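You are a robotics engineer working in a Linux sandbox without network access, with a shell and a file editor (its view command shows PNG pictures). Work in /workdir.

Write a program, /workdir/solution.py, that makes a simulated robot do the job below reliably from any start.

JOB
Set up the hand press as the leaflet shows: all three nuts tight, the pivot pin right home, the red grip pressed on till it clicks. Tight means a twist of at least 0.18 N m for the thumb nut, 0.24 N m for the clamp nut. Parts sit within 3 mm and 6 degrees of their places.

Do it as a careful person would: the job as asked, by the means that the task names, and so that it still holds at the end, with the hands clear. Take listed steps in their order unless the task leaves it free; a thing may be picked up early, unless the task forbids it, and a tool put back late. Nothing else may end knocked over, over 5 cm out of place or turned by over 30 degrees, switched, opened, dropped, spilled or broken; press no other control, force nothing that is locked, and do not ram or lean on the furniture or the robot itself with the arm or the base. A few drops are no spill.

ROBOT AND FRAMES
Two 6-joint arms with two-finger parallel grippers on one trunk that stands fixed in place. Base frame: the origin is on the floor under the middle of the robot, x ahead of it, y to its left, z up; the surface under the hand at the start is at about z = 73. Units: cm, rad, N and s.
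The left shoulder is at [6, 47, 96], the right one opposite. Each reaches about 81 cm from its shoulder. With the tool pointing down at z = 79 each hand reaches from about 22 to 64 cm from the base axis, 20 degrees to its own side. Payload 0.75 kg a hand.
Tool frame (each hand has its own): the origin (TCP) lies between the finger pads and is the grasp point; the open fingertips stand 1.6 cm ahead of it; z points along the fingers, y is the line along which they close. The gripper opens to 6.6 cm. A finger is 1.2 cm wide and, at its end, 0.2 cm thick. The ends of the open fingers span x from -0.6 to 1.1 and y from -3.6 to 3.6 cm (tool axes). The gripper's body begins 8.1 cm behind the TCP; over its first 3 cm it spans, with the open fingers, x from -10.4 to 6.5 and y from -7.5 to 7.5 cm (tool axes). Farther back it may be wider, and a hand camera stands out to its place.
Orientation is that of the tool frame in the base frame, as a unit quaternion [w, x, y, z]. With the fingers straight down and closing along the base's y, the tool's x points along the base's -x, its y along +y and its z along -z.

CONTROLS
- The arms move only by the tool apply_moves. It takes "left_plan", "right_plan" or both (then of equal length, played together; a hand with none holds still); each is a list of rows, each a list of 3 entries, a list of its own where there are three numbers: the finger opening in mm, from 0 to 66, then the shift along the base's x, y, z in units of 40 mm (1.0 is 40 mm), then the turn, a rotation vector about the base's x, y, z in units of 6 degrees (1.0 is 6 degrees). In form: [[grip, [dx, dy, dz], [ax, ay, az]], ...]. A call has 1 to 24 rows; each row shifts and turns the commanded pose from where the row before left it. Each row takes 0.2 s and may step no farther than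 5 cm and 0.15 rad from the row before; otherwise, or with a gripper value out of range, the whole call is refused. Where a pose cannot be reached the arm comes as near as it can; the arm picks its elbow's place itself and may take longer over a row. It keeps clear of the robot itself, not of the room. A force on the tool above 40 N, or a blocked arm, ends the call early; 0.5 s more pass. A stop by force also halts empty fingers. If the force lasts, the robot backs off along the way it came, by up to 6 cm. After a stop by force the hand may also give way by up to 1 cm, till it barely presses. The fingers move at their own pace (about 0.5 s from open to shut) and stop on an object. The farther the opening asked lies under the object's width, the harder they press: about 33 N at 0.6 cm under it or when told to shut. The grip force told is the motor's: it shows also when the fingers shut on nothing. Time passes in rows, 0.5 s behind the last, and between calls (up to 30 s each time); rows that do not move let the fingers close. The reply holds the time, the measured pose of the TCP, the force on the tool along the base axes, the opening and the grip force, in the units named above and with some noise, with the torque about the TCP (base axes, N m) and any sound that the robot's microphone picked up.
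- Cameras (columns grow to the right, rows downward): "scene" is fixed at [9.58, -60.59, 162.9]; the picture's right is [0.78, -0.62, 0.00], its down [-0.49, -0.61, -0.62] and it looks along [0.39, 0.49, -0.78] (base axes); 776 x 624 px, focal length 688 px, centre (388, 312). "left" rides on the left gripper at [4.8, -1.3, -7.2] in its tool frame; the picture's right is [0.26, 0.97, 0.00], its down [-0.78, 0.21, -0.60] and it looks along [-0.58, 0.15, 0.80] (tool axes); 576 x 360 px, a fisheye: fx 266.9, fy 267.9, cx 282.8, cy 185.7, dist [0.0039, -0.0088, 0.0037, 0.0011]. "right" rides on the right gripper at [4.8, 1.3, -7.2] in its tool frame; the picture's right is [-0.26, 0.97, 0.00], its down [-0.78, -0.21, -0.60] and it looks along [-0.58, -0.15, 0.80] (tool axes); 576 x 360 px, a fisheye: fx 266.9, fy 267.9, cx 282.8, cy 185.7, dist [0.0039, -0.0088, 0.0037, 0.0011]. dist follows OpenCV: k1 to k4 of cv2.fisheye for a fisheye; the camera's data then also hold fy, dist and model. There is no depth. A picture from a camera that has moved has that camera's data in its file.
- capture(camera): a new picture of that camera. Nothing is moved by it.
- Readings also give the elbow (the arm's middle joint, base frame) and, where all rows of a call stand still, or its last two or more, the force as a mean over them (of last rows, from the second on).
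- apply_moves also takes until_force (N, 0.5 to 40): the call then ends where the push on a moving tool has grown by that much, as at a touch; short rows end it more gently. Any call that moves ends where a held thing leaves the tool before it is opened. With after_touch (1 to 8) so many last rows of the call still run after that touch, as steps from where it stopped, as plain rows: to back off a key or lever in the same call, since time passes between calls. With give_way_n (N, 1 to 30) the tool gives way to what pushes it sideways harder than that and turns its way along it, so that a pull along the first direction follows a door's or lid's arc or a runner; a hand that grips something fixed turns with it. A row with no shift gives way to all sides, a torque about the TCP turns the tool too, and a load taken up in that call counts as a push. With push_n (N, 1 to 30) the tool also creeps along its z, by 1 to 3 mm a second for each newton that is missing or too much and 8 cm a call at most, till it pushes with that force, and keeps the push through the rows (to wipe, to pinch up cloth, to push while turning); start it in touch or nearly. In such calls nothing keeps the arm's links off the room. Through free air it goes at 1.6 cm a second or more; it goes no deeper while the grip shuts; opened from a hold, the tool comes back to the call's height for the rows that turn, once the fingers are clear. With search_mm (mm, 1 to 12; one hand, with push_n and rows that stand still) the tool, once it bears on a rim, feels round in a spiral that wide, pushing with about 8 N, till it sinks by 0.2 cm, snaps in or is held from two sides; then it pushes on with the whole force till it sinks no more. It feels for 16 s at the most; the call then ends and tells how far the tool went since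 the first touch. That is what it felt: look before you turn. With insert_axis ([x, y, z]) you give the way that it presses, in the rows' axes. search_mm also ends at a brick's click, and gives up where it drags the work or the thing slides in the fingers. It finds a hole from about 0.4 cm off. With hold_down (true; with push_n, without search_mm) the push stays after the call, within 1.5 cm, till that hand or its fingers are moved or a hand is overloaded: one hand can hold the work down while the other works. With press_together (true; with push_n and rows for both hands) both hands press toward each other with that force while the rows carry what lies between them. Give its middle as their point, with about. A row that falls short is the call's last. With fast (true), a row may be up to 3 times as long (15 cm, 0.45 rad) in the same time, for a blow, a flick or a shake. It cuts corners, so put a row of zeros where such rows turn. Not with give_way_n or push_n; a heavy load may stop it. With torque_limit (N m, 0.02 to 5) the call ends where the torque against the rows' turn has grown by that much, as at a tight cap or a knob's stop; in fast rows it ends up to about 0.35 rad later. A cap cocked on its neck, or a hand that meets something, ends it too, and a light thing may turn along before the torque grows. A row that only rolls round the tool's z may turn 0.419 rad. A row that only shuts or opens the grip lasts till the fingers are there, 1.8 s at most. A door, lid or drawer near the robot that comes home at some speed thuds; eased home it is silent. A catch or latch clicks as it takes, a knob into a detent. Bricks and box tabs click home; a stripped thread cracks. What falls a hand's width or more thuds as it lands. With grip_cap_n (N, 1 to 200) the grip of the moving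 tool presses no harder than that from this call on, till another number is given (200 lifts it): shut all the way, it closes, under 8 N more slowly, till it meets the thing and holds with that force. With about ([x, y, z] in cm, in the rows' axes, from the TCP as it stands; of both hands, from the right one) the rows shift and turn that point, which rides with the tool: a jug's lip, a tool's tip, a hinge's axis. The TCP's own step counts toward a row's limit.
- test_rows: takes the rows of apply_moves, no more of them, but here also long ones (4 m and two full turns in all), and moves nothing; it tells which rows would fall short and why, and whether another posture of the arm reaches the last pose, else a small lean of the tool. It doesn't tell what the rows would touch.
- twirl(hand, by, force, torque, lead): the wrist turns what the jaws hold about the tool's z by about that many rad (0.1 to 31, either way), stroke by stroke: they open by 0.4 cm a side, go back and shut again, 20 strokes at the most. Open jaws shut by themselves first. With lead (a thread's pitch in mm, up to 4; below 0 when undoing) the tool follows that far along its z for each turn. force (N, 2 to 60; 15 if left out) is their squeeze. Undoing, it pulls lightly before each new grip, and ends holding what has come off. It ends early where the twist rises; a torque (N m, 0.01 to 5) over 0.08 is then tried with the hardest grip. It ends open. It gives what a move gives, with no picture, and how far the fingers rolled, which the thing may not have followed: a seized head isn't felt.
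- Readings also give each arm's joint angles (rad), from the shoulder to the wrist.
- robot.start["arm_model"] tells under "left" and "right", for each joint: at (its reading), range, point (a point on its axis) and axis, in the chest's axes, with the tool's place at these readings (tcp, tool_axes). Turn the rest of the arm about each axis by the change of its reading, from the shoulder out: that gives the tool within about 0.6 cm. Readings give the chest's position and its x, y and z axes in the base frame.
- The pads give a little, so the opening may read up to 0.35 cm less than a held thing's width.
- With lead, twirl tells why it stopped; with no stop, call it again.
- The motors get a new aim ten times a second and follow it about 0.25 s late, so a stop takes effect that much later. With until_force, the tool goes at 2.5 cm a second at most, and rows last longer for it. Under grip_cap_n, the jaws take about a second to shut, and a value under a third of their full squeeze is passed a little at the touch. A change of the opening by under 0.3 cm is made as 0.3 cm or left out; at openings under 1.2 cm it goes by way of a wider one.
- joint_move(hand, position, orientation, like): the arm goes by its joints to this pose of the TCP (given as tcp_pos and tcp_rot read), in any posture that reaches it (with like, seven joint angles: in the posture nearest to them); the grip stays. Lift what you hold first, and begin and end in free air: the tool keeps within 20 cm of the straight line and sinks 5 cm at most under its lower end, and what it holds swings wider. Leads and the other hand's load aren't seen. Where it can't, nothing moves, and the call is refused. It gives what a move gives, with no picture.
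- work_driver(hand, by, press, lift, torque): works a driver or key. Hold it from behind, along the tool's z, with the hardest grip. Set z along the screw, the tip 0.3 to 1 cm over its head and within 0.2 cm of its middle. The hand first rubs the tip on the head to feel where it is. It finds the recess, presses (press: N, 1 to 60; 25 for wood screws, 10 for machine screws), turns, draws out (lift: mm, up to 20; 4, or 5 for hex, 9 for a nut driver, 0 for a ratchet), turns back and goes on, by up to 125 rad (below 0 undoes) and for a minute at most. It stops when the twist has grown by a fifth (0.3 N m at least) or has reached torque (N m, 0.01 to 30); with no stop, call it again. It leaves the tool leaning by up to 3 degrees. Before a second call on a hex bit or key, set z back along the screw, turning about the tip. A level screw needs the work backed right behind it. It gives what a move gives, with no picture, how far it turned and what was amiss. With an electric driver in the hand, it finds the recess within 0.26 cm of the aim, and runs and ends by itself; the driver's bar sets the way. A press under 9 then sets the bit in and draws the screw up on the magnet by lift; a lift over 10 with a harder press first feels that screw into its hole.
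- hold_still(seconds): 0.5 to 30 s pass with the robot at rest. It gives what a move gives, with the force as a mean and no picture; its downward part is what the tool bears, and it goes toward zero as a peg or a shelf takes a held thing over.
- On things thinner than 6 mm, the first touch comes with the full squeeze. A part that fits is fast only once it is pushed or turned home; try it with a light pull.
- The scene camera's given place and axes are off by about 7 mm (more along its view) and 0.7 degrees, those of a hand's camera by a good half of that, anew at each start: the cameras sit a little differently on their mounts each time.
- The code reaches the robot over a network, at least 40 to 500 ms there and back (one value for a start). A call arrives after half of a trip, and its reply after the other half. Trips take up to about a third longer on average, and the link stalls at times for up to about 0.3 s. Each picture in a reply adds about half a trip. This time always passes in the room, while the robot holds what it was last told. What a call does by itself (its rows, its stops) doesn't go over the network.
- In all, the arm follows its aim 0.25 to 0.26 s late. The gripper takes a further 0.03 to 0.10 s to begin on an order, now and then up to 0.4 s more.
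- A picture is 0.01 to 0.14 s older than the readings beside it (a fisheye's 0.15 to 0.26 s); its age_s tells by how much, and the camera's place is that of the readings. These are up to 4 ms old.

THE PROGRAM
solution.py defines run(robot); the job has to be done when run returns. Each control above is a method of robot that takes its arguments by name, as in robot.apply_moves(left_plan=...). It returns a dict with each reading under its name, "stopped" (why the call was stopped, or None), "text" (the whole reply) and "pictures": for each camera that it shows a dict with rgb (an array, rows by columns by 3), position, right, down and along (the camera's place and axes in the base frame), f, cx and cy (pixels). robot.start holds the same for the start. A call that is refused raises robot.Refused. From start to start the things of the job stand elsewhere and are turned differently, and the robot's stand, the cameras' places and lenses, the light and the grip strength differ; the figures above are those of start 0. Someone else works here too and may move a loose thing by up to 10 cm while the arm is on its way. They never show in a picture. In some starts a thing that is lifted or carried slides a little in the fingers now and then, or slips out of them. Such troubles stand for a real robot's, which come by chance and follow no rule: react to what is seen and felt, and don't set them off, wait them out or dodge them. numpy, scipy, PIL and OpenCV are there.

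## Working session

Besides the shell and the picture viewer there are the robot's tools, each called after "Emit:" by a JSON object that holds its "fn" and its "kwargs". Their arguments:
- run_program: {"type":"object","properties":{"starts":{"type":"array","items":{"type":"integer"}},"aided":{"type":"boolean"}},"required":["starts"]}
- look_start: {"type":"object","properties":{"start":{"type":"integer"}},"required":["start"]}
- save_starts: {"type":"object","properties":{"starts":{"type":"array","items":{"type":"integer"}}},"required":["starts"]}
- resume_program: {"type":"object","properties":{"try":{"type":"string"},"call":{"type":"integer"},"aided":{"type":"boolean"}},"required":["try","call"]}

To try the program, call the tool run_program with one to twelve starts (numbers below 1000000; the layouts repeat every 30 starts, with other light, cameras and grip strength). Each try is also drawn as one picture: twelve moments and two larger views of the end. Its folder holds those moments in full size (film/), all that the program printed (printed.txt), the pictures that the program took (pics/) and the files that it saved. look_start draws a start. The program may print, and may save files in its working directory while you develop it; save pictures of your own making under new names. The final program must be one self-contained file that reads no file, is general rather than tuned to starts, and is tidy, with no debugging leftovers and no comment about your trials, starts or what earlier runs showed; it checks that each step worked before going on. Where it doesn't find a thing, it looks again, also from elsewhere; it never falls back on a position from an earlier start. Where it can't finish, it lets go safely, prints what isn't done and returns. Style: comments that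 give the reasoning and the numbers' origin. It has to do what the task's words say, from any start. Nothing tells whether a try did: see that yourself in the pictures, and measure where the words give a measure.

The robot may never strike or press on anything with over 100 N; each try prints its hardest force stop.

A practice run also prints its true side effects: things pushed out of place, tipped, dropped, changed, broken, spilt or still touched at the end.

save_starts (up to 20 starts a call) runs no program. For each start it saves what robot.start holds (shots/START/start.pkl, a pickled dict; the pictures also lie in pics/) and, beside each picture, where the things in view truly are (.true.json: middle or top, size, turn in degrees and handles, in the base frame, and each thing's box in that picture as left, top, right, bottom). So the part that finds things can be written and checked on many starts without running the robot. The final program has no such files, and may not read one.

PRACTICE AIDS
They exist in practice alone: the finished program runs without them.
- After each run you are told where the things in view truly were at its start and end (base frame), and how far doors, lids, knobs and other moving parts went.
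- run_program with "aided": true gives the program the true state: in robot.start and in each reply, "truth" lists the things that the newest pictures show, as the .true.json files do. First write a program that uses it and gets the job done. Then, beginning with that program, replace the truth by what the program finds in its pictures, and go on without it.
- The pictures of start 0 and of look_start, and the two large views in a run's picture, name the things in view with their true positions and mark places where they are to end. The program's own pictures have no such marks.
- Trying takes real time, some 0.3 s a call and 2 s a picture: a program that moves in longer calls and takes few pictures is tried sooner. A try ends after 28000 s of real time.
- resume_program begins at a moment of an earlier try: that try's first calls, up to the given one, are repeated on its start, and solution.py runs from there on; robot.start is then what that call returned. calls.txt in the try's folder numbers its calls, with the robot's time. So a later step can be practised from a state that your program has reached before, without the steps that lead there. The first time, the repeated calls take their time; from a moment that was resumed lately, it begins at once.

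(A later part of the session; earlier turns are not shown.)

```bash
cd /workdir && cat src/a_math.py src/b_kin.py src/c_solid.py src/d_parts.py
```

```text
import dataclasses
import functools
import itertools
import types

import cv2
import numpy as np
from scipy.spatial import ConvexHull, cKDTree
from scipy.spatial.transform import Rotation

# Lengths are in cm, angles in rad, forces in N. A pose is a 4 x 4 matrix.
# The helpers take single values or stacks of them.

DEG = np.pi / 180
X, Y, Z = np.eye(3)
norm = np.linalg.norm
inv = np.linalg.inv
random = np.random.default_rng(0)


def unit(v):
    return v / np.maximum(norm(v, axis=-1, keepdims=True), 1e-12)


def dot(a, b):
    return (a * b).sum(-1)


def angle(a, b):
    return np.arccos(np.clip(dot(unit(a), unit(b)), -1, 1))


def rot(v):
    return Rotation.from_rotvec(v).as_matrix()


def rotvec(R):
    return Rotation.from_matrix(R).as_rotvec()


def about(axis, angles):
    return rot(np.multiply.outer(angles, axis))


def turn_onto(a, b):
    """The smallest rotation that takes direction a to direction b."""
    return rot(unit(np.cross(a, b)) * angle(a, b)[..., None])


def pose(p=(0, 0, 0), R=np.eye(3)):
    M = np.zeros(np.broadcast_shapes(np.shape(p)[:-1], R.shape[:-2]) + (4, 4))
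    M[..., :3, :3], M[..., :3, 3], M[..., 3, 3] = R, p, 1
    return M


def place(M, points):
    """Points of M's frame in the outer frame; for several poses, one set of points each."""
    points = np.asarray(points, float)
    origin = M[..., :3, 3] if points.ndim == 1 else M[..., None, :3, 3]
    return points @ M[..., :3, :3].swapaxes(-1, -2) + origin


def shifted(M, d):
    return pose(d) @ M


def turned(M, R, pivot):
    return pose(pivot - R @ pivot, R) @ M


def nudged(M, step):
    """M turned about its own origin by step[:3] and shifted by step[3:]."""
    return pose(M[..., :3, 3] + step[..., 3:], rot(step[..., :3]) @ M[..., :3, :3])


def step_to(A, B):
    """The step with nudged(A, step) == B."""
    turn = rotvec(B[..., :3, :3] @ A[..., :3, :3].swapaxes(-1, -2))
    return np.concatenate([turn, B[..., :3, 3] - A[..., :3, 3]], axis=-1)


def grid(*axes):
    return np.stack(np.meshgrid(*axes, indexing="ij"), -1).reshape(-1, len(axes))
# ---------------------------------------------------------------- kinematics

# Link lengths as robot.start["arm_model"] gives them. Poses here are relative to the shoulder.
UPPER_ARM, FOREARM, WRIST_TO_TCP = 30.585, 30.0, 19.97
CRANK = 0.196           # the elbow stands this far ahead of the shoulder's zero
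TOOL_AXES = np.array([[0, 0, 1], [0, 1, 0], [-1, 0, 0]])


def links(q):
    """Elbow, wrist and tool pose at the joint angles q."""
    q = np.asarray(q).T
    waist = about(Z, q[0])
    elbow = (waist @ about(Y, q[1] + CRANK))[..., 2] * UPPER_ARM
    forearm = waist @ about(Y, q[1] + q[2] - np.pi / 2)
    wrist = elbow + forearm[..., 0] * FOREARM
    hand = forearm @ about(X, q[3]) @ about(Y, q[4]) @ about(X, q[5])
    return elbow, wrist, pose(wrist + hand[..., 0] * WRIST_TO_TCP, hand @ TOOL_AXES)


def forward(q):
    return links(q)[2]


def inverse(M):
    """Joint angles for a tool pose, with the elbow up; out of reach the elbow is straight."""
    x, y, z = (M[..., :3, 3] - M[..., :3, 2] * WRIST_TO_TCP).T
    span = x * x + y * y + z * z - UPPER_ARM ** 2 - FOREARM ** 2
    bend = np.arccos(np.clip(span / (2 * UPPER_ARM * FOREARM), -1, 1))
    rise = np.arctan2(FOREARM * np.sin(bend), UPPER_ARM + FOREARM * np.cos(bend))
    waist, lean = np.arctan2(y, x), np.arctan2(np.hypot(x, y), z) - rise
    W = about(Y, np.pi / 2 - lean - bend) @ about(Z, -waist) @ M[..., :3, :3] @ TOOL_AXES.T
    return np.stack([waist, lean - CRANK, bend + CRANK, np.arctan2(W[..., 1, 0], -W[..., 2, 0]),
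                     np.arccos(np.clip(W[..., 0, 0], -1, 1)), np.arctan2(W[..., 0, 1], W[..., 0, 2])], -1)


def jacobian(poses_of, x):
    """The steps of a pose for unit changes of the numbers x, as columns."""
    return step_to(poses_of(x), poses_of(x + 1e-5 * np.eye(len(x)))).T / 1e-5
# ---------------------------------------------------------------- shapes

class Solid:
    """A rectangle of half sizes (a, b), grown by the radii of a profile [(radius, z), ...].

    That covers boxes, rounded boxes and turned parts; a profile of one point is the rim of a hole.
    `pieces` are the short bits of edge that can show in a picture: middle, direction and the
    normals of the two faces. `creases` tells which of them show even where they are no outline.
    """

    def __init__(self, profile, frame=np.eye(4), a=0.0, b=0.0, creases=None, sharpness=1.0):
        profile = np.array(profile, float)
        self.flat = len(profile) == 1
        steps = 9 if profile[:, 0].max() > 0.5 else 6 if a == 0 else 2
        turns = np.concatenate([np.linspace(k, k + 1, steps + 1) for k in range(4)]) * np.pi / 2
        outward = about(Z, turns) @ X
        corners = np.repeat([[a, b, 0], [-a, b, 0], [-a, -b, 0], [a, -b, 0]], steps + 1, axis=0)
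        rings = [corners + r * outward + z * Z for r, z in profile]
        slopes = unit(np.diff(profile, axis=0)[:, ::-1] * [1, -1])
        faces = [unit(outward + np.roll(outward, -1, 0)) * s + Z * c
                 for s, c in [(0, 1 if self.flat else -1), *slopes, (0, 1)]]
        edges = []
        for i, ring in enumerate(rings):
            shows = itertools.repeat(creases is None or i in creases)
            edges += zip(ring, np.roll(ring, -1, 0), faces[i], faces[i + 1], shows)
            if i:
                shows = (steps == 2) & (np.arange(len(ring)) % 3 == 1)
                edges += zip(rings[i - 1], ring, faces[i], np.roll(faces[i], 1, 0), shows)
        pieces, shown = [], []
        for p, q, n1, n2, shows in edges:
            count = int(np.ceil(norm(q - p) / (0.35 + 0.03 * max(a, b)) - 1e-6))
            # With this sense, the face that is seen tells on which side of an outline the part lies.
            along = (q - p) * np.copysign(1, (q - p) @ np.cross(n1, n2))
            pieces += [[p + (q - p) * (k + 0.5) / count, along / count, n1, n2] for k in range(count)]
            shown += [shows * sharpness] * count
        self.pieces, self.creases = np.array(pieces) @ frame[:3, :3].T, np.array(shown)
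        self.pieces[:, 0] += frame[:3, 3]
        self.vertices = place(frame, np.vstack(rings))
        normals = np.vstack([about(Z, np.arange(12) * np.pi / 6) @ X, Z, -Z]) @ frame[:3, :3].T
        self.hull = np.c_[normals, -(self.vertices @ normals.T).max(0)]

    def moved(self, M):
        return types.SimpleNamespace(vertices=place(M, self.vertices), hull=self.hull @ inv(M))


def box(xs, ys, zs, corner=0.0, soft=0.0):
    """A box whose upright edges have the radius `corner` and whose others have the radius `soft`."""
    corner = max(corner, soft)
    sizes = pose([np.mean(xs), np.mean(ys), 0]), np.ptp(xs) / 2 - corner, np.ptp(ys) / 2 - corner
    if not soft:
        return Solid([(corner, z) for z in zs], *sizes)
    arc = soft * np.array([(1, 0), (0.293, 0.293), (0, 1)])
    profile = [(corner - r, zs[0] + z) for r, z in arc] + [(corner - r, zs[1] - z) for r, z in arc[::-1]]
    return Solid(profile, *sizes, creases=(1, 4), sharpness=0.3)    # only a broad change of shade


def rod(radius, zs, x=0.0, y=0.0):
    return Solid([(radius, z) for z in zs], pose([x, y, 0]))


def rim(centre, radius=0.0, square=0.0, facing=0):
    """The mouth of a round or square hole, facing up or turned by `facing` degrees about x."""
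    return Solid([(radius, 0)], pose(centre, about(X, facing * DEG)), square, square)


def outside(hull, points):
    """About how far points lie outside a hull of planes; below zero inside it."""
    return (points @ hull[:, :3].T + hull[:, 3]).max(-1)


def passage(hull, starts, steps):
    """The multiples of `steps` at which lines enter and leave a hull."""
    rate = steps @ hull[:, :3].T + 1e-12
    at = -(starts @ hull[:, :3].T + hull[:, 3]) / rate
    return np.where(rate < 0, at, -np.inf).max(-1), np.where(rate > 0, at, np.inf).min(-1)


def hidden(eyes, points, hulls):
    blocked = np.zeros((points - eyes).shape[:-1], bool)
    for hull in hulls:
        enter, leave = passage(hull, eyes, points - eyes)
        blocked |= np.maximum(enter, 0) < np.minimum(leave, 1)
    return blocked


def grown(hulls, margin):
    return [hull - [0, 0, 0, margin] for hull in hulls]


class Shape:
    """Solids joined into one thing of one colour."""

    def __init__(self, colour, *solids):
        self.colour = colour
        self.solids = [s for s in solids if not s.flat]
        pieces, creases, owners = [], [], []
        for s in solids:
            bare = np.ones(len(s.pieces), bool)
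            for other in self.solids:
                bare &= s.flat or other is s or outside(other.hull, s.pieces[:, 0]) > 0.05
            pieces += list(s.pieces[bare])
            creases += list(s.creases[bare])
            owners += [-1 if s.flat else self.solids.index(s)] * bare.sum()
        self.pieces, self.creases, self.owners = np.array(pieces), np.array(creases), np.array(owners)
        self.vertices = np.vstack([s.vertices for s in self.solids])
        self.centre = (self.vertices.min(0) + self.vertices.max(0)) / 2
        self.radius = norm(self.vertices - self.centre, axis=1).max()
        self.points = thinned(self.pieces[:, 0], 0.5 + 0.15 * self.radius)


def thinned(points, cell):
    return points[np.unique(np.floor(points / cell), axis=0, return_index=True)[1]]
# ---------------------------------------------------------------- the press and its parts

# All work is done in the press's frame: its origin lies under the middle of the base, on the work
# board, with the column toward +x. The sizes were measured in close pictures by the hand cameras.
TABLE, BOARD_X, BOARD_Y = -0.9, (-21.73, 11.72), (-40, 40)
PLATE_TOP, COLUMN_X, COLUMN_TOP, SPINDLE_TOP = 2.0, 5.5, 15.6, 17.2
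STUD_X, STUD_Y, STUD_TOP, DIE_X = -1.4, 5.0, 4.0, -5.0
RAM_HOLDER = np.array([4, -33, 4])

BOARD = Shape("wood", box(BOARD_X, BOARD_Y, (TABLE, 0)))
HOLDERS = Shape("wood", box((2.2, 5.8), (-34.8, -31.2), (0, 4)), rim(RAM_HOLDER, 0.73),
                box((-17.8, -14.2), (-17.8, -14.2), (0, 1.2)), rim((-16, -16, 1.2), 0.625),
                box((-18.4, -13.6), (15.62, 16.38), (0, 0.8)),
                box((-16.8, -15.2), (-29.2, -26.8), (0, 1.55)))
BASE = Shape("green", Solid([(1.25, 0), (1.25, 1.8), (1.05, PLATE_TOP)], a=7.25, b=5.75, sharpness=0.3),
             rim((DIE_X, 0, PLATE_TOP), 0.61))
POSTS = Shape("steel", box((4.5, 6.5), (-1, 1), (PLATE_TOP, COLUMN_TOP), 0.05),
              rod(0.39, (COLUMN_TOP, SPINDLE_TOP), COLUMN_X),
              *[rod(0.29, (PLATE_TOP, STUD_TOP), STUD_X, y) for y in (-STUD_Y, STUD_Y)])
FIXED = [BOARD, BASE, POSTS, HOLDERS]

FENCE = Shape("steel", box((-6.6, 6.6), (-1.1, 1.1), (0, 1.2)),
              *[rim((x, 0, z), 0.354, facing=f) for x in (-5, 5) for z, f in ((1.2, 0), (0, 180))])
DIE = Shape("dark", Solid([(0.47, 0), (0.57, 0.1), (0.57, 1.1)]),
            Solid([(1.29, 1.1), (1.29, 2.33), (1.12, 2.5)], creases=(0, 2)))
SPACER = Shape("dark", box((-1.6, 1.6), (-1.6, 1.6), (0, 5.5), 0.3),
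               rim((0, 0, 5.5), square=1.07), rim((0, 0, 0), square=1.07, facing=180))
THUMB_NUT = Shape("brass", Solid([(1.17, 0), (1.25, 0.08), (1.25, 1.2), (1.17, 1.28)], creases=(1, 2)),
                  rim((0, 0, 1.28), 0.305), rim((0, 0, 0), 0.305, facing=180))
HEAD = Shape("green", box((-1.8, 1.8), (-1.8, 1.8), (0, 8.4), soft=0.2), rim((0, 0, 8.4), square=1.06),
             box((-12.5, 0), (-1.8, 1.8), (0, 2.8), soft=0.2),
             box((-7.2, -4), (-1.8, 1.8), (0.5, 6.17), soft=0.2),
             box((-7.2, -4), (0.755, 1.8), (1, 8.6), soft=0.2),
             box((-7.2, -4), (-1.8, -0.755), (1, 8.6), soft=0.2),
             box((-4.45, -4), (-1.8, 1.8), (1, 8.6), soft=0.2),
             rim((-5.8, 1.8, 7.2), 0.43, facing=-90), rim((-5.8, -1.8, 7.2), 0.43, facing=90),
             rod(1.6, (2.8, 3.3), -10.5), rim((-10.5, 0, 3.3), 1.155))
WASHER = Shape("steel", rod(1.5, (0, 0.4)), rim((0, 0, 0.4), 0.42), rim((0, 0, 0), 0.42, facing=180))
CLAMP_NUT = Shape("dark", Solid([(1.6, 0), (1.7, 0.1), (1.7, 1.9), (1.6, 2)], creases=(1, 2)))
SPRING = Shape("steel", rod(1.06, (0, 2.2)), rim((0, 0, 2.2), 0.85), rim((0, 0, 0), 0.85, facing=180))
RAM = Shape("steel", Solid([(0.39, 0), (0.69, 1), (0.69, 8)], creases=(0,)), rod(1.19, (8, 9.15)))
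LEVER = Shape("dark", box((-4.48, 4.52), (-0.68, 0.68), (0, 1.98)),
              Solid([(0.48, 1.98), (0.48, 7.4), (0.38, 7.5)], pose([-3.39, 0, 0])),
              rim((3.22, 0.68, 1), 0.43, facing=-90), rim((3.22, -0.68, 1), 0.43, facing=90))
PIN = Shape("brass", Solid([(0.18, 0), (0.4, 0.6), (0.4, 4.2)], creases=(0,)), rod(0.79, (4.2, 5.5)))
GRIP = Shape("red", Solid([(1.185, 0), (1.1, 0.4), (1.03, 1), (1.155, 2.2), (1.18, 5), (1.13, 5.9), (0.9, 6.35)],
                          creases=(0, 6)))
# The leaflet leans back by 30 degrees on its stand; its frame lies at the middle of its lower edge.
LEAFLET = Shape("white", Solid([(0, 0), (0, 30)], pose(R=about(Y, 30 * DEG)), a=0.15, b=21))
```

```bash
cd /workdir && cat src/e_vision.py
```

```text
# ---------------------------------------------------------------- pictures

class Lens:
    """A hand camera's fisheye, after OpenCV's model."""

    def __init__(self, picture):
        self.size = np.array(picture["rgb"].shape[1::-1])
        self.focal = np.array([picture["f"], picture["fy"]])
        self.centre = np.array([picture["cx"], picture["cy"]]) - 0.5    # counted from a pixel's middle
        self.terms = np.r_[picture["dist"][::-1], 1]
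        self.lit = self.open_area([])

    def project(self, points):
        across = np.hypot(points[..., :1], points[..., 1:2]) + 1e-9
        off_axis = np.arctan2(across, points[..., 2:])
        bent = off_axis * np.polyval(self.terms, np.minimum(off_axis ** 2, 2.2))
        return points[..., :2] * (bent / across) * self.focal + self.centre

    def open_area(self, bodies):
        """The pixels inside the lens's dark rim that none of these convex bodies covers."""
        area = np.zeros(self.size[::-1], np.uint8)
        cv2.circle(area, self.centre.astype(int).tolist(), int(1.08 * self.focal[0]), 1, -1)
        cv2.rectangle(area, (0, 0), (self.size - 1).tolist(), 0, 7)
        for points in bodies:
            ahead = points[angle(points, Z) < 80 * DEG]
            if len(ahead) > 2:
                cv2.fillConvexPoly(area, cv2.convexHull(self.project(ahead).astype(np.int32)), 0)
        return cv2.erode(area, np.ones((7, 7))) > 0


def lookup(image, pixels):
    at = (pixels + 0.5).astype(int)
    return image[at[..., 1].clip(0, image.shape[0] - 1), at[..., 0].clip(0, image.shape[1] - 1)]


def blurred(image, sigma):
    return cv2.GaussianBlur(image.astype(np.float32), (0, 0), sigma)


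def above(values, limit, width):
    """A soft comparison, from 0 to 1."""
    return 0.5 + 0.5 * np.tanh((values - limit) / width)


class View:
    """One picture, with the pose of its camera and the parts of the robot that were in its way."""
    FAINT = 0.035       # a step of this share of the brightness per pixel is just above grain

    def __init__(self, rgb, lens, camera, bodies):
        self.rgb, self.lens, self.pose = rgb, lens, camera
        self.open = lens.open_area(bodies)
        self.robot = grown([hull_of(points) for points in bodies], 0.15)
        self.wood = np.array([205, 175, 125])
        self.maps = {}

    def pixels(self, points):
        return self.lens.project((points - self.pose[:3, 3]) @ self.pose[:3, :3])

    def shows(self, points, hulls):
        return lookup(self.open, self.pixels(points)) & ~hidden(self.pose[:3, 3], points, hulls)

    def balance(self, hulls):
        """Take the bare board as the measure for brightness and colour cast."""
        points = grid(np.arange(*BOARD_X), np.arange(*BOARD_Y), [0.05])
        points = points[self.shows(points, hulls)]
        if len(points) > 50:
            self.wood = np.percentile(lookup(self.rgb, self.pixels(points)), 60, axis=0)
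        self.maps.clear()

    def channels(self):
        """Brightness and two colour differences, and the brightness of the surroundings."""
        mix = np.array([[0.33, 0.33, 0.33], [0.8, -0.8, 0], [0.35, 0.35, -0.7]]) / 255
        image = blurred(self.rgb @ mix.T, 0.6)
        return image, blurred(image[..., 0], 3) + 0.15

    def likeness(self, colour):
        red, green, blue = np.log((blurred(self.rgb, 0.8) + 8) / np.float32(self.wood + 8)).transpose(2, 0, 1)
        light, warm, cold = (red + green + blue) / 3, red - green, blue - green
        if colour == "wood":
            return above(warm, -0.14, 0.04) * above(cold, -0.3, 0.1) * above(-cold, -0.24, 0.05)
        if colour == "green":
            return above(-warm, 0.4, 0.1)
        if colour == "dark":
            return above(-light, 0.65, 0.2) * above(warm, -0.4, 0.1) * above(cold, 0.05, 0.1)
        if colour == "brass":
            return above(-cold, 0.25, 0.1) * above(-warm, -0.4, 0.1)
        if colour == "red":
            return above(warm, 0.45, 0.15)
        return above(light, -0.5, 0.2) * above(warm, -0.42, 0.06) * above(cold - warm, 0.18, 0.08)

    def coarse_maps(self, colour, blur):
        """Where the colour lies, and the edges with their doubled direction, so that clutter cancels."""
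        if (colour, blur) not in self.maps:
            tint = blurred(self.likeness(colour) * self.open, blur) / (blurred(self.open, blur) + 1e-3)
            self.maps[colour, blur] = tint.astype(np.float16)
        if blur not in self.maps:
            image, level = self.channels
            gx, gy = cv2.Sobel(image, -1, 1, 0) / 8, cv2.Sobel(image, -1, 0, 1) / 8
            xx, xy, yy = dot(gx, gx), dot(gx, gy), dot(gy, gy)
            edges = np.dstack([xx - yy, 2 * xy]) / (xx + yy + (self.FAINT * level) ** 2)[..., None]
            self.maps[blur] = (blurred(edges * self.open[..., None], blur / 2) * (1 + blur / 6)).astype(np.float16)
        return self.maps[colour, blur], self.maps[blur]

    def trace(self, middles, directions):
        """Pixel, outward normal and length of edge pieces given in the camera's frame."""
        a, b = self.lens.project(middles - directions / 2), self.lens.project(middles + directions / 2)
        return (a + b) / 2, unit(b - a)[:, ::-1] * [-1, 1], norm(b - a, axis=1)

    def rate(self, shape, poses, blur):
        """For each pose: the length of outline that the picture bears out, and the length in view."""
        stride = slice(None, None, 1 + 2 * (len(shape.pieces) // (1400 if blur < 3 else 500)))
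        middles, directions, first, second = shape.pieces[stride].swapaxes(0, 1)
        seen_from = inv(self.pose) @ poses
        eyes = inv(seen_from)[:, :3, 3]
        facing = eyes @ first.T > dot(middles, first), eyes @ second.T > dot(middles, second)
        which, piece = np.nonzero(facing[0] != facing[1])
        R, side = seen_from[which, :3, :3], np.where(facing[0][which, piece], 1, -1)[:, None]
        pixel, outward, length = self.trace(np.einsum("nij,nj->ni", R, middles[piece]) + seen_from[which, :3, 3],
                                            np.einsum("nij,nj->ni", R, directions[piece] * side))
        tint, edges = self.coarse_maps(shape.colour, blur)
        nx, ny = outward.T
        edge = dot(lookup(edges, pixel), np.c_[nx * nx - ny * ny, 2 * nx * ny])
        inner, outer = [lookup(tint, pixel + k * blur * outward).astype(float) for k in (-1, 1)]
        length *= lookup(self.open, pixel)
        found = edge * (0.25 + 0.25 * inner) + 0.5 * (inner - outer)
        return np.bincount(which, length * found, len(poses)), np.bincount(which, length, len(poses))

    def edges(self, shape, M, hulls):
        """The edge pieces that should show: points, pixels, normals, lengths and weights."""
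        eye = place(inv(M), self.pose[:3, 3])
        first, second = dot((eye - shape.pieces[:, :1]), shape.pieces[:, 2:]).T > 0
        weight = np.where(first != second, 1, shape.creases * first)
        keep = np.flatnonzero(weight)
        for i, solid in enumerate(shape.solids):
            behind = hidden(eye, shape.pieces[keep, 0], grown([solid.hull], -0.07))
            keep = keep[~behind | (shape.owners[keep] == i)]
        seen_from = inv(self.pose) @ M
        points, near = place(M, shape.pieces[keep, 0]), place(seen_from, shape.pieces[keep, 0])
        pixel, normal, length = self.trace(near, shape.pieces[keep, 1] @ seen_from[:3, :3].T)
        free = lookup(self.lens.lit, pixel)
        free[free] = ~(hidden(np.zeros(3), near[free], self.robot)
                       | hidden(self.pose[:3, 3], points[free], grown(hulls, -0.04)))
        length = np.minimum(length, 8)
        return points[free], pixel[free], normal[free], length[free], (weight[keep] * length / 4)[free]

    def probe(self, pixel, normal, length, reach):
        """How far along each normal the picture has an edge, and how distinct that is (0 to 1)."""
        image, level = self.channels
        steps = np.arange(-reach - 1, reach + 1.01, 0.5)
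        line = pixel[:, None] + steps[:, None] * normal[:, None]
        aside = (normal[:, ::-1] * [1, -1] * length[:, None] / 3)[:, None]
        profile = sum(cv2.remap(image, np.float32(line + k * aside), None, cv2.INTER_CUBIC,
                                borderMode=cv2.BORDER_REPLICATE) for k in (-1, 0, 1)) / 3
        slope = norm(profile[:, 2:] - profile[:, :-2], axis=2) / lookup(level, pixel)[:, None]
        a, b, c, steps = slope[:, :-2], slope[:, 1:-1], slope[:, 2:], steps[2:-2]
        distinct = b * b / (b * b + self.FAINT ** 2) * ((b >= a) & (b > c))
        best = np.arange(len(b)), (distinct * np.sqrt(b) * np.exp(-1.5 * (steps / reach) ** 2)).argmax(1)
        between = (0.25 * (c - a) / np.maximum(2 * b - a - c, 1e-6)).clip(-0.25, 0.25)
        return steps[best[1]] + between[best], distinct[best]

    def evidence(self, shape, M, hulls, reach, pivot):
        """What the edges say about a step of the shape about the pivot."""
        points, pixel, normal, length, weight = self.edges(shape, M, hulls)
        if not len(points):
            return Evidence()
        offset, distinct = self.probe(pixel, normal, length, reach)
        gain = np.stack([dot(self.pixels(points + 1e-3 * a) - self.pixels(points), normal) * 1e3
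                         for a in (X, Y, Z)], 1)
        J = np.c_[np.cross(points - pivot, gain), gain]
        # An edge is found to 0.25 px, but neighbours err alike, so each counts as good to 0.6 px.
        trust = weight * distinct / (1 + (2.5 * offset / reach) ** 2) ** 2 / 0.6 ** 2
        return Evidence(J.T @ (J * trust[:, None]), J.T @ (trust * offset),
                        weight @ (distinct * np.exp(-(offset / 1.2) ** 4)), weight.sum())


@dataclasses.dataclass
class Evidence:
    """Normal equations for a step, and how much of the expected edge length was found."""
    information: np.ndarray = dataclasses.field(default_factory=lambda: np.zeros((6, 6)))
    pull: np.ndarray = dataclasses.field(default_factory=lambda: np.zeros(6))
    found: float = 0.0
    expected: float = 0.0

    def __add__(self, other):
        return Evidence(self.information + other.information, self.pull + other.pull,
                        self.found + other.found, self.expected + other.expected)

    @property
    def support(self):
        return self.found / (self.expected + 2)


def evolve(rate, vary, population, stages, parents=12, children=25):
    """Keep the best of a population and scatter new ones round them, ever more finely."""
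    for blur, scale in stages:
        rating = rate(population, blur)
        best = population[np.argsort(-rating)[:parents]]
        population = np.concatenate([best, vary(np.repeat(best, children, axis=0), scale)])
    return best[0], rating.max()
```

```bash
cd /workdir && cat src/f_arm.py
```

```text
# ---------------------------------------------------------------- one arm

def loft(sections, spacing):
    """Points that fill a body with the cross sections [(z, x0, x1, y0, y1), ...]."""
    def spaced(a, b):
        return np.linspace(a, b, int((b - a) / spacing) + 2)

    heights, *bounds = np.transpose(sections)
    layers = [(z, [np.interp(z, heights, b) for b in bounds]) for z in spaced(heights[0], heights[-1])]
    return np.vstack([grid(spaced(*b[:2]), spaced(*b[2:]), [z]) for z, b in layers])


def hull_of(points):
    return np.unique(ConvexHull(points).equations.round(3), axis=0)


OPEN = 6.6
# The hand in its tool frame, from its outlines in pictures; a finger's y counts from its pad.
FINGERTIP = loft([(-2, -1.55, 1.8, 0.05, 1.9), (0.45, -0.65, 1.15, 0, 0.8), (1.62, -0.15, 0.9, 0, 0.25)], 0.62)
FINGER_ROOT = loft([(-7, -2.4, 2.4, 0.4, 2.8), (-5.3, -3, 3, 0.4, 2.8), (-2, -1.55, 1.8, 0.05, 1.9)], 1.7)
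PALM = [loft(sections, 2.2) for sections in (
    [(-9.9, -4, 3.2, -7.5, 7.5), (-6.8, -2.8, 3, -7.5, 7.5)],       # rail
    [(-9.2, 3, 6.5, -3, 3), (-6.2, 3, 6.5, -3, 3)],                 # camera
    [(-16, -12.5, -3, -3.2, 3.2), (-9.3, -11, -3, -3.2, 3.2)],      # bracket
    [(-23, -3.5, 3.5, -3.5, 3.5), (-10, -3, 2.5, -3.2, 3.2)])]      # motors
CAMERA_MOUNTS = {"left": pose([4.838, -1.275, -7.23], rot([-0.5437, -0.4183, 1.2648])),
                 "right": pose([4.838, 1.275, -7.23], rot([-0.4481, -0.5825, 1.7599]))}
FOREARM_POINTS = loft([(-3, -3.5, 3.5, -3.5, 3.5), (FOREARM, -3.5, 3.5, -3.5, 3.5)], 4)


def both_fingers(points, opening):
    return [(points + Y * opening / 2) * [1, side, 1] for side in (1, -1)]


class Arm:
    """Relates an arm's readings to where its hand truly is in the press's frame, and moves it.

    Joint angles q are always as the motors read them. The truth differs by 18 fixed errors: of
    the joints' zeros, the shoulder's place and the camera's mount. Each picture refines them.
    """
    # The ranges less some room; the elbow stays bent and the wrist clear of its flip at zero.
    LOWEST = np.array([-100, -70, 29, -150, 13, -165]) * DEG
    HIGHEST = np.array([100, 67, 160, 150, 115, 165]) * DEG
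    PARKED = np.array([0, -25, 115, 0, 65, 0]) * DEG
    # A joint rests this far behind its aim, in the direction it came from.
    FRICTION = np.array([0.1, 1.0, 0.4, 0.25, 0.2, 0.25]) * DEG
    # How large the fixed errors may be, and what they leave unexplained in one picture.
    SPREAD = np.diag([*np.array([1, 0.7, 0.7, 3, 3, 3, 0.3, 0.3, 2]) * DEG, 6, 6, 0.5,
                      *[0.3 * DEG] * 3, 0.4, 0.4, 0.4]) ** 2
    WOBBLE = np.diag([0.08 * DEG] * 3 + [0.04] * 3) ** 2

    def __init__(self, robot, readings, side):
        self.robot, self.readings, self.side = robot, readings, side
        self.sign = 1 if side == "left" else -1
        self.stand = pose([6, 47 * self.sign, 96])
        self.lens = Lens(robot.start["pictures"][side])
        self.mount = CAMERA_MOUNTS[side]
        self.disagreements = []
        # Until it is seen, the press may be anywhere that both arms reach, on a board on the table.
        self.guess = shifted(self.stand, [-50, 0, -73 + TABLE])
        self.errors, self.covariance, self.sightings = np.zeros(18), self.SPREAD, []
        self.sag = np.array([0, -1.1, -0.4, 0, 0, 0]) * DEG
        self.aim = self.q
        self.opening, self.load, self.in_hand = OPEN, None, None

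    def read(self, name):
        return np.array(self.readings[f"{self.side}_{name}"])

    def tcp_read(self):
        return pose(self.read("tcp_pos"), Rotation.from_quat(np.roll(self.read("tcp_rot"), -1)).as_matrix())

    def capture(self):
        """A picture and the joint angles at which it was taken."""
        picture = self.robot.capture(camera=self.side)["pictures"][self.side]
        axes = rot(rotvec(np.transpose([picture[k] for k in ("right", "down", "along")])))
        tool = pose(picture["position"], axes) @ inv(self.mount)
        # Pictures and readings disagree on the tool's place by a steady millimetre or so.
        self.disagreements.append((self.tcp_read() - tool)[:3, 3])
        return picture["rgb"], inverse(inv(self.stand) @ shifted(tool, np.median(self.disagreements, axis=0)))

    @property
    def q(self):
        return inverse(inv(self.stand) @ self.tcp_read())   # the TCP is read more finely than the joints

    @property
    def width(self):
        return float(self.read("gripper_width"))

    @property
    def shoulder(self):
        return nudged(self.guess, self.errors[6:12])

    def tool(self, q=None):
        return self.shoulder @ forward((self.q if q is None else q) + self.errors[:6])

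    def solve(self, tool):
        return inverse(inv(self.shoulder) @ tool) - self.errors[:6]

    def reaches(self, q):
        bent = q[..., 2] + self.errors[2] > self.LOWEST[2]
        # Rolled far round, the hand's bracket meets the forearm unless the wrist is fairly straight.
        bracket = q[..., 4] < np.interp(np.abs(q[..., 5]), [60 * DEG, 90 * DEG], [115 * DEG, 76 * DEG])
        return (q > self.LOWEST).all(-1) & (q < self.HIGHEST).all(-1) & bent & bracket

    def camera(self, q, errors):
        return (nudged(self.guess, errors[..., 6:12]) @ forward(q + errors[..., :6])
                @ nudged(self.mount, errors[..., 12:]))

    def camera_slopes(self, qs):
        """For each of the joint angles, the camera's pose and its steps per unit of each error."""
        trials = self.errors + 1e-5 * np.eye(19, 18, -1)
        cameras = self.camera(np.repeat(qs, 19, axis=0), np.tile(trials, (len(qs), 1)))
        steps = step_to(np.repeat(cameras[::19], 19, axis=0), cameras) / 1e-5
        return cameras[::19], steps.reshape(-1, 19, 6)[:, 1:].swapaxes(1, 2)

    def camera_doubt(self, q):
        J = self.camera_slopes([q])[1][0]
        return J @ self.covariance @ J.T + self.WOBBLE

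    def learn(self, q, camera, information):
        """Fit the errors anew to all camera poses found so far; one that doesn't agree counts less."""
        self.sightings.append((q, camera, inv(inv(information) + self.WOBBLE)))
        qs, cameras, weights = map(np.array, zip(*self.sightings))
        for tolerance in (1e4, 100, 12, 12):
            expected, J = self.camera_slopes(qs)
            misses = step_to(expected, cameras)[..., None]
            pull = J.swapaxes(1, 2) @ weights / (1 + misses.swapaxes(1, 2) @ weights @ misses / tolerance)
            self.covariance = inv((pull @ J).sum(0) + inv(self.SPREAD))
            self.errors += self.covariance @ ((pull @ misses).sum(0)[:, 0] - inv(self.SPREAD) @ self.errors)

    def load_points(self):
        return None if self.load is None else place(self.in_hand, self.load.shape.points)

    def fingers(self):
        return both_fingers(FINGERTIP, self.width) + both_fingers(FINGER_ROOT, self.width)

    def forearm(self, q):
        elbow, wrist, _ = links(q + self.errors[:6])
        return self.shoulder @ pose(elbow, turn_onto(Z, wrist - elbow))

    def bodies(self):
        return [place(self.tool(), b) for b in self.fingers() + PALM] + [place(self.forearm(self.q), FOREARM_POINTS)]

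    def jump(self, q):
        """Go by the joints. Unlike rows, this tells the motors' aim outright and picks the posture."""
        M = self.stand @ forward(q + self.sag)
        like = np.insert(q * [-self.sign, 1, 1, -self.sign, 1, -self.sign], 2, 0)
        self.readings.update(self.robot.joint_move(
            hand=self.side, position=M[:3, 3].tolist(), like=like.tolist(),
            orientation=np.roll(Rotation.from_matrix(M[:3, :3]).as_quat(), 1).tolist()))
        self.aim = q + self.sag
        self.send([self.aim])

    def send(self, aims, **options):
        """Play joint aims as rows. Returns why the robot stopped early, or None."""
        aims = np.array(aims)
        for part in np.array_split(aims, -(-len(aims) // 24)):
            poses = forward(np.vstack([self.aim, part]))
            rows = [[10 * self.opening, (s[3:] / 4).tolist(), (s[:3] / (6 * DEG)).tolist()]
                    for s in step_to(poses[:-1], poses[1:])]
            self.readings.update(self.robot.apply_moves(**{self.side + "_plan": rows}, **options))
            self.aim = part[-1]
            if self.readings["stopped"]:
                self.aim = self.q
                return self.readings["stopped"]
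        return None

    def follow(self, path, **options):
        """Move through joint angles, aiming ahead of them by the joints' sag and friction."""
        way = np.diff(np.vstack([self.q, path]), axis=0)
        return self.send(spaced_out([self.aim, *(path + self.sag + self.FRICTION * np.tanh(way / (0.03 * DEG)))],
                                    4.8, 0.145), **options)

    def glide(self, goal, pace=0.5, **options):
        """Move the tool in a straight line, by `pace` a row."""
        start = self.tool()
        step = step_to(start, goal)
        count = int(max(norm(step[3:]) / pace, norm(step[:3]) / 0.08)) + 1
        return self.follow(self.solve(nudged(start, np.outer(np.arange(1, count + 1) / count, step))), **options)


def spaced_out(corners, shift, turn):
    """Joint angles after the first of `corners` and through the rest, in bounded steps of the tool."""
    path = []
    for a, b in zip(corners, corners[1:]):
        poses = forward(np.linspace(a, b, 9))
        steps = step_to(poses[:-1], poses[1:])
        count = int(8 * max(norm(steps[:, 3:], axis=1).max() / shift, norm(steps[:, :3], axis=1).max() / turn,
                            np.abs(b - a).max() / 8 / 0.2)) + 1
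        path += list(np.linspace(a, b, count + 1)[1:])
```

```bash
cd /workdir && cat src/g_world.py src/h_eyes.py; cat dev/x_log.py dev/x_survey.py dev/replay.py dev/ed.py build.sh
```

```text
# ---------------------------------------------------------------- what stands where

class Relief:
    """The height of all that stands on the table, as a map for quick tests of many points."""
    CELL, CORNER, SIZE = 0.2, np.array([-70, -75]), (600, 750)

    def __init__(self, solids, beneath=None):
        self.height = np.full(self.SIZE, TABLE, np.float32) if beneath is None else beneath.height.copy()
        self.padded = {}
        for solid in solids:
            (i0, j0), (i1, j1) = self.cells(solid.vertices.min(0)), self.cells(solid.vertices.max(0)) + 1
            feet = grid(np.arange(i0, i1), np.arange(j0, j1), [0]) * self.CELL + [*self.CORNER, 0]
            bottom, top = passage(solid.hull, feet, Z)
            patch = self.height[i0:i1, j0:j1]
            patch[:] = np.maximum(patch, np.where(bottom < top, top, TABLE).reshape(patch.shape))

    def cells(self, points):
        return ((points[..., :2] - self.CORNER) / self.CELL + 0.5).astype(int).clip(0, np.array(self.SIZE) - 1)

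    def room(self, points, margin):
        """The least height of each set of points over all that lies within `margin` sideways."""
        if margin not in self.padded:
            disc = cv2.getStructuringElement(cv2.MORPH_ELLIPSE, (2 * round(margin / self.CELL) + 1,) * 2)
            self.padded[margin] = cv2.dilate(self.height, disc)
        at = self.cells(points)
        return (points[..., 2] - self.padded[margin][at[..., 0], at[..., 1]]).min(-1)


class Thing:
    def __init__(self, name, shape, M=None):
        self.name, self.shape, self.pose = name, shape, M
        self.fitted = M is not None     # in its place on the press, so that it serves as a landmark


class Cell:
    """The two arms and all they know of the table; moves them about without touching anything."""
    TRAVEL_ROOM = 2.0   # covers the joints' friction band and their lag on the way

    def __init__(self, robot):
        self.robot, self.readings = robot, dict(robot.start)
        self.arms = [Arm(robot, self.readings, side) for side in ("left", "right")]
        self.things = [Thing("press", shape, np.eye(4)) for shape in FIXED]
        self.ground = self.lay_out_room(unexplored=True)
        self.reliefs = {}

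    def other(self, arm):
        return self.arms[arm is self.arms[0]]

    def lay_out_room(self, unexplored=False):
        """Keep off the robot's deck and mast and what stands beside the table."""
        front = self.arms[0].shoulder[0, 3]
        solids = [box((-70, front + 13), (-75, 75), (TABLE, 12)), box((-70, front + 5), (-10, 10), (TABLE, 99)),
                  box((-70, 50), (56, 75), (TABLE, 14)), box((-70, 50), (-75, -56), (TABLE, 14))]
        if unexplored:
            solids += [box((-70, 50), (-75, 75), (TABLE, 11)), box((20, 50), (-75, 75), (TABLE, 30))]
        return Relief(solids)

    def present(self, without=()):
        return [t for t in self.things if t.pose is not None and t not in without]

    def hulls(self, without=()):
        return [s.hull @ inv(t.pose) for t in self.present(without) for s in t.shape.solids]

    def relief(self, without=()):
        things = self.present([*without, *(arm.load for arm in self.arms)])
        key = id(self.ground), np.array([t.pose for t in things]).tobytes()
        if key not in self.reliefs:
            self.reliefs = dict(list(self.reliefs.items())[-1:])
            self.reliefs[key] = Relief([s.moved(t.pose) for t in things for s in t.shape.solids], self.ground)
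        return self.reliefs[key]

    def clear(self, arm, q, margin, opening=None, without=(), load=None):
        """For each of the joint angles: in reach, with the fingertips and load `margin` off all else?

        The rest of the hand, whose points lie wider apart, keeps a little more.
        """
        relief, opening = self.relief(without), arm.width if opening is None else opening
        tools, good = arm.tool(q), arm.reaches(q)
        bodies = [(np.vstack(both_fingers(FINGERTIP, opening)), margin),
                  (np.vstack(both_fingers(FINGER_ROOT, opening)), max(margin, 0.6)),
                  (np.vstack(PALM), max(margin, 1.2))] + ([] if load is None else [(load, margin)])
        for points, room in bodies:
            good[good] = relief.room(place(tools[good], points), room) > room
        if good.any():
            forearms = place(arm.forearm(q[good]), FOREARM_POINTS)
            own = np.concatenate([forearms, place(tools[good], thinned(np.vstack([b for b, _ in bodies]), 4))], 1)
            gaps = cKDTree(np.vstack(self.other(arm).bodies())).query(own, distance_upper_bound=5 + margin)[0]
            good[good] = np.isinf(gaps).all(1) & (relief.room(forearms, 2.0) > 2)
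        return good

    def route(self, arm, goal, margin=TRAVEL_ROOM):
        """Corners of a free way to the goal, direct or by raised poses; None if there is none."""
        start, load = arm.q, arm.load_points()
        raise_arm = np.array([0, -1, 0, 0, 0, 0])
        routes = [[start, goal]]
        for up in (0.1, 0.2, 0.35):
            high = start + up * raise_arm, goal + up * raise_arm
            routes += [[start, (high[0] + high[1]) / 2, goal], [start, *high, goal]]
        for _ in range(25):
            vias = np.array([start, goal]) + random.normal(size=(2, 6)) * 0.2 + 0.2 * raise_arm
            routes += [[start, vias[0], *[arm.PARKED] * random.integers(2), vias[1], goal]]
        for corners in routes:
            path = spaced_out(corners, 1.5, 0.12)
            # The ends may lie closer to things than the way between them.
            tools = arm.tool(path)[:, :3, 3]
            away = np.minimum(*[norm(tools - arm.tool(q)[:3, 3], axis=1) for q in (start, goal)]) > 2 * margin
            if all(self.clear(arm, q, room, load=load).all()
                   for q, room in ((path[away], margin), (path[~away], 0.6)) if len(q)):
                return corners
        return None

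    def travel(self, arm, goal):
        corners = self.route(arm, goal)
        if corners is None:
            raise Setback("no free way for the arm")
        if arm.follow(np.vstack([spaced_out(corners, 4, 0.13), goal, goal, goal])):
            raise Setback("the arm was stopped on its way")

    def park(self, arm):
        if np.abs(arm.q - arm.PARKED).max() > 0.1:
            self.travel(arm, arm.PARKED)


class Setback(Exception):
    """A step went wrong in a way that a fresh look and another try may mend."""
# ---------------------------------------------------------------- looking

class Eyes(Cell):
    """Takes pictures from well chosen places and fits the known shapes to them."""

    def look(self, arm):
        """A picture whose camera is placed by the board and the press; the arm learns from it."""
        rgb, q = arm.capture()
        expected, doubt = arm.camera(q, arm.errors), arm.camera_doubt(q)
        own = [place(inv(expected) @ arm.tool(q), points) for points in arm.fingers()]
        view = View(rgb, arm.lens, expected, own + [place(inv(expected), b) for b in self.other(arm).bodies()])
        fits = [self.fit_camera(view, expected, expected, doubt)]
        while len(fits) < 4 and max(fit[1].support for fit in fits) < 0.72 and len(arm.sightings) < 6:
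            fits.append(self.fit_camera(view, self.search_camera(view, expected, doubt), expected, doubt))
        view.pose, evidence = max(fits, key=lambda fit: fit[1].found - 0.3 * fit[1].expected)
        view.support = evidence.support
        if view.support > 0.55:
            information = evidence.information + 0.01 * np.eye(6)
            arm.learn(q, nudged(view.pose, -inv(information) @ evidence.pull), information)
        else:
            view.pose = expected
        view.tool = arm.tool(q)
        view.balance(self.hulls())
        return view

    def search_camera(self, view, expected, doubt):
        """The camera pose within the doubt that best lays the board and base on their colours."""
        def rate(steps, blur):
            worlds = view.pose @ inv(nudged(expected, steps))
            found, length = sum(np.array(view.rate(shape, worlds, blur)) for shape in (BOARD, BASE))
            return found / (length + 600) - 0.002 * dot(steps @ inv(doubt), steps)

        def vary(steps, scale):
            # Differences between good poses point along the valley in which the best one lies.
            along = random.permutation(steps) - random.permutation(steps)
            return steps + 0.4 * along + scale * random.multivariate_normal(np.zeros(6), doubt, len(steps))

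        stages = [(14, 0.3), (14, 0.15), (7, 0.1), (7, 0.05), (4, 0.03), (4, 0)]
        return nudged(expected, evolve(rate, vary, vary(np.zeros((1000, 6)), 1), stages)[0])

    def fit_camera(self, view, start, expected, doubt):
        step, view.pose = np.zeros(6), start
        for reach in (7, 4, 2, 2, 2):
            view.pose = nudged(view.pose, -step)
            evidence = sum((view.evidence(t.shape, t.pose, self.hulls([t]), reach, view.pose[:3, 3])
                            for t in self.things if t.fitted), Evidence())
            step = inv(evidence.information + inv(doubt)) @ (evidence.pull + inv(doubt) @ step_to(expected, view.pose))
        return view.pose, evidence

    def viewpoints(self, arm, points, distances, elevations, besides=()):
        """Joint angles from which the arm sees the points well, and otherwise than `besides` do."""
        count, centre = 2500, points.mean(0)
        outward = about(Z, random.uniform(0, 2 * np.pi, count)) @ about(Y, -random.uniform(*elevations, count) * DEG) @ X
        slant = rot(random.normal(size=(count, 3)) * [0.3, 0.2, 0])
        axes = turn_onto(Z, -outward) @ about(Z, random.uniform(0, 2 * np.pi, count)) @ slant
        cameras = pose(centre + outward * random.uniform(*distances, (count, 1)), axes)
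        q = arm.solve(cameras @ inv(arm.mount))
        keep = arm.reaches(q + 3 * DEG) & arm.reaches(q - 3 * DEG)
        q, cameras, outward = q[keep], cameras[keep], outward[keep]
        if not len(q):
            return q, np.zeros(0)
        area = arm.lens.open_area([place(inv(arm.mount), p) for p in arm.fingers()])
        in_picture = lookup(blurred(area, 12) > 0.9, arm.lens.project(place(inv(cameras), points)))
        hulls = [h for h in self.hulls() if outside(h, points).mean() > 0.3]
        hulls = grown(hulls, -0.1) + grown([hull_of(b) for b in self.other(arm).bodies()], 0.3)
        merit = (in_picture & ~hidden(cameras[:, None, :3, 3], points, hulls)).mean(1)
        for view in besides:
            merit *= 0.3 + 0.7 * np.sin(angle(outward, view.pose[:3, 3] - centre)).clip(0, 0.8) / 0.8
        merit -= 0.03 * np.abs(q - arm.q).max(1) + 0.1 * norm(cameras[:, :3, 3] - centre, axis=1) / distances[0]
        best = np.argsort(-merit)[:150]
        best = best[self.clear(arm, q[best], self.TRAVEL_ROOM)]
        return q[best], merit[best]

    def go_look(self, arm, points, distances, elevations=(30, 85), besides=()):
        for q in self.viewpoints(arm, points, distances, elevations, besides)[0][:4]:
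            if self.route(arm, q):
                self.travel(arm, q)
                return self.look(arm)
        raise Setback("no place to look from")

    def survey(self):
        """Pictures of the whole board and the table round it."""
        views = []
        for arm in self.arms:
            for x, y in ((-12, 9), (9, 9), (9, 31), (-12, 31)):
                patch = grid(x + np.linspace(-12, 12, 5), arm.sign * y + np.linspace(-13, 13, 5), [1])
                views.append(self.go_look(arm, patch, (27, 36), (48, 88)))
            self.park(arm)
        return views

    def find_press(self):
        """Look from high above until each arm has seen where the board and the base are."""
        for arm in self.arms:
            arm.jump(arm.PARKED)
        for arm in self.arms:
            for attempt in range(6):
                turn = about(Z, -arm.sign * (0.9 + 0.15 * attempt * (-1) ** attempt)) @ about(Y, np.pi - 0.3)
                arm.jump(inverse(inv(arm.stand) @ pose([42, arm.sign * (10 + 2 * attempt), 108], turn)))
                self.look(arm)
                if arm.sightings:
                    break
            else:
                raise Setback("the press's base is not to be seen")
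            arm.jump(arm.PARKED)
        self.ground = self.lay_out_room(unexplored=True)
import pickle,time,sys,traceback
cv2.setNumThreads(1)
np.set_printoptions(precision=2,suppress=True,linewidth=200)
LOG=open('log.txt','w')
def log(*a): print(*a,file=LOG,flush=True)
K6=np.r_[[1/DEG]*3,[10]*3]
class Spy:
    def __init__(s,r): s.r=r;s.start=r.start;s.Refused=r.Refused;s.n=0;s.truth={};s.f=open('calls.pkl','wb');s.keep('start',{},r.start)
    def keep(s,name,kw,out):
        for t in out.get('truth') or []: s.truth[t['name']]=t
        o=dict(out);o.pop('text',None)
        if o.get('pictures'): o['pictures']={k:dict(p,rgb=cv2.imencode('.png',p['rgb'])[1]) for k,p in o['pictures'].items()}
        pickle.dump((name,kw,o),s.f);s.f.flush()
    def __getattr__(s,name):
        def call(**kw):
            out=getattr(s.r,name)(**kw);s.n+=1;s.keep(name,kw,out)
            extra=[l for l in out['text'].split('\n') if l and not l.startswith(('left_','right_','time_s','chest','left joints','right joints'))]
            if extra and name!='capture': log('   TEXT',s.n,' | '.join(extra)[:300])
            return out
        return call
def run(robot):
    c=Eyes(Spy(robot));look=c.look
    def spy(arm):
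        t=time.process_time();v=look(arm);log(arm.side,'support %.2f cpu %.1f'%(v.support,time.process_time()-t),v.pose[:3,3],arm.errors[:6]/DEG,arm.errors[9:12],arm.errors[15:],(arm.aim-arm.q)/DEG);return v
    c.look=spy
    c.find_press();c.survey();log('cpu',time.process_time())
import os;os.environ['OMP_NUM_THREADS']='1';os.environ['OPENBLAS_NUM_THREADS']='1'
import sys,pickle,time,glob,json
from core import *
import core
cv2.setNumThreads(1)
np.set_printoptions(precision=2,suppress=True,linewidth=200)
K6=np.r_[[1/DEG]*3,[10]*3]
def calls(run):
    with open(f'/workdir/runs/{run}/calls.pkl','rb') as f:
        while True:
            try: n,kw,o=pickle.load(f)
            except Exception: return
            for p in (o.get('pictures') or {}).values(): p['rgb']=cv2.imdecode(p['rgb'],1)
            yield n,kw,o
class Fake:
    def capture(s,camera): return s.out
def replay(run,cls=None,n=99):
    it=calls(run);r=Fake();r.start=next(it)[2];c=(cls or Eyes)(r);V=[]
    for name,kw,o in it:
        if name=='capture':
            r.out=o;V.append(c.look(c.arms[kw['camera']=='right']))
            if len(V)>=n: break
        else: c.readings.update(o)
    return c,V
def draw(v,things,z=1,crop=None):
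    im=cv2.resize(v.rgb[...,::-1],None,fx=z,fy=z,interpolation=cv2.INTER_CUBIC).copy()
    things=[t for t in things if t.pose is not None]
    for t in things:
        H=[s.hull@inv(o.pose) for o in things if o is not t for s in o.shape.solids]
        for u in v.edges(t.shape,t.pose,H)[1]: cv2.circle(im,tuple(np.round(((u+0.5)*z-0.5)*8).astype(int).tolist()),6,(255,0,255),-1,cv2.LINE_AA,3)
    if crop is not None: im=cv2.getRectSubPix(im,(crop[1],crop[1]),tuple(((v.pixels(crop[0])+.5)*z).clip(0,5000).tolist()))
    return im
def sheet(I,n,name='/workdir/tmp/a.jpg'):
    I=list(I);I+=[I[0]*0]*(-len(I)%n);cv2.imwrite(name,np.vstack([np.hstack(I[i:i+n]) for i in range(0,len(I),n)]))
import glob,re
def _find(text):
    F=[f for f in sorted(glob.glob('/workdir/src/*.py')) if text in open(f).read()]
    assert len(F)==1,(text[:60],F);s=open(F[0]).read();assert s.count(text)==1,('twice',text[:60]);return F[0],s
def sub(a,b):
    f,s=_find(a);open(f,'w').write(s.replace(a,b))
def redef(head,new):
    """replace the def/class whose first line starts with head (including its indent)"""
    f,s=_find('\n'+head);i=s.index('\n'+head)+1;ind=len(head)-len(head.lstrip())
    m=re.compile(r'\n+ {0,%d}\S'%ind).search(s,i);j=m.start() if m else len(s.rstrip('\n'))
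    if not new.strip(): i=len(s[:i].rstrip('\n'))
    open(f,'w').write(s[:i]+new.strip('\n')+s[j:])
#!/bin/bash
# concatenates src/*.py into dev/core.py (and, with an argument, into solution.py)
cd /workdir; python3 - "$@" <<'PY'
import glob,sys
s='\n\n\n'.join(open(f).read().strip('\n') for f in sorted(glob.glob('src/*.py')))+'\n'
open('dev/core.py','w').write(s)
if sys.argv[1:]: open('solution.py','w').write(s+(''.join('\n\n'+open(f).read() for f in sys.argv[1:] if f!='final')))
PY
```

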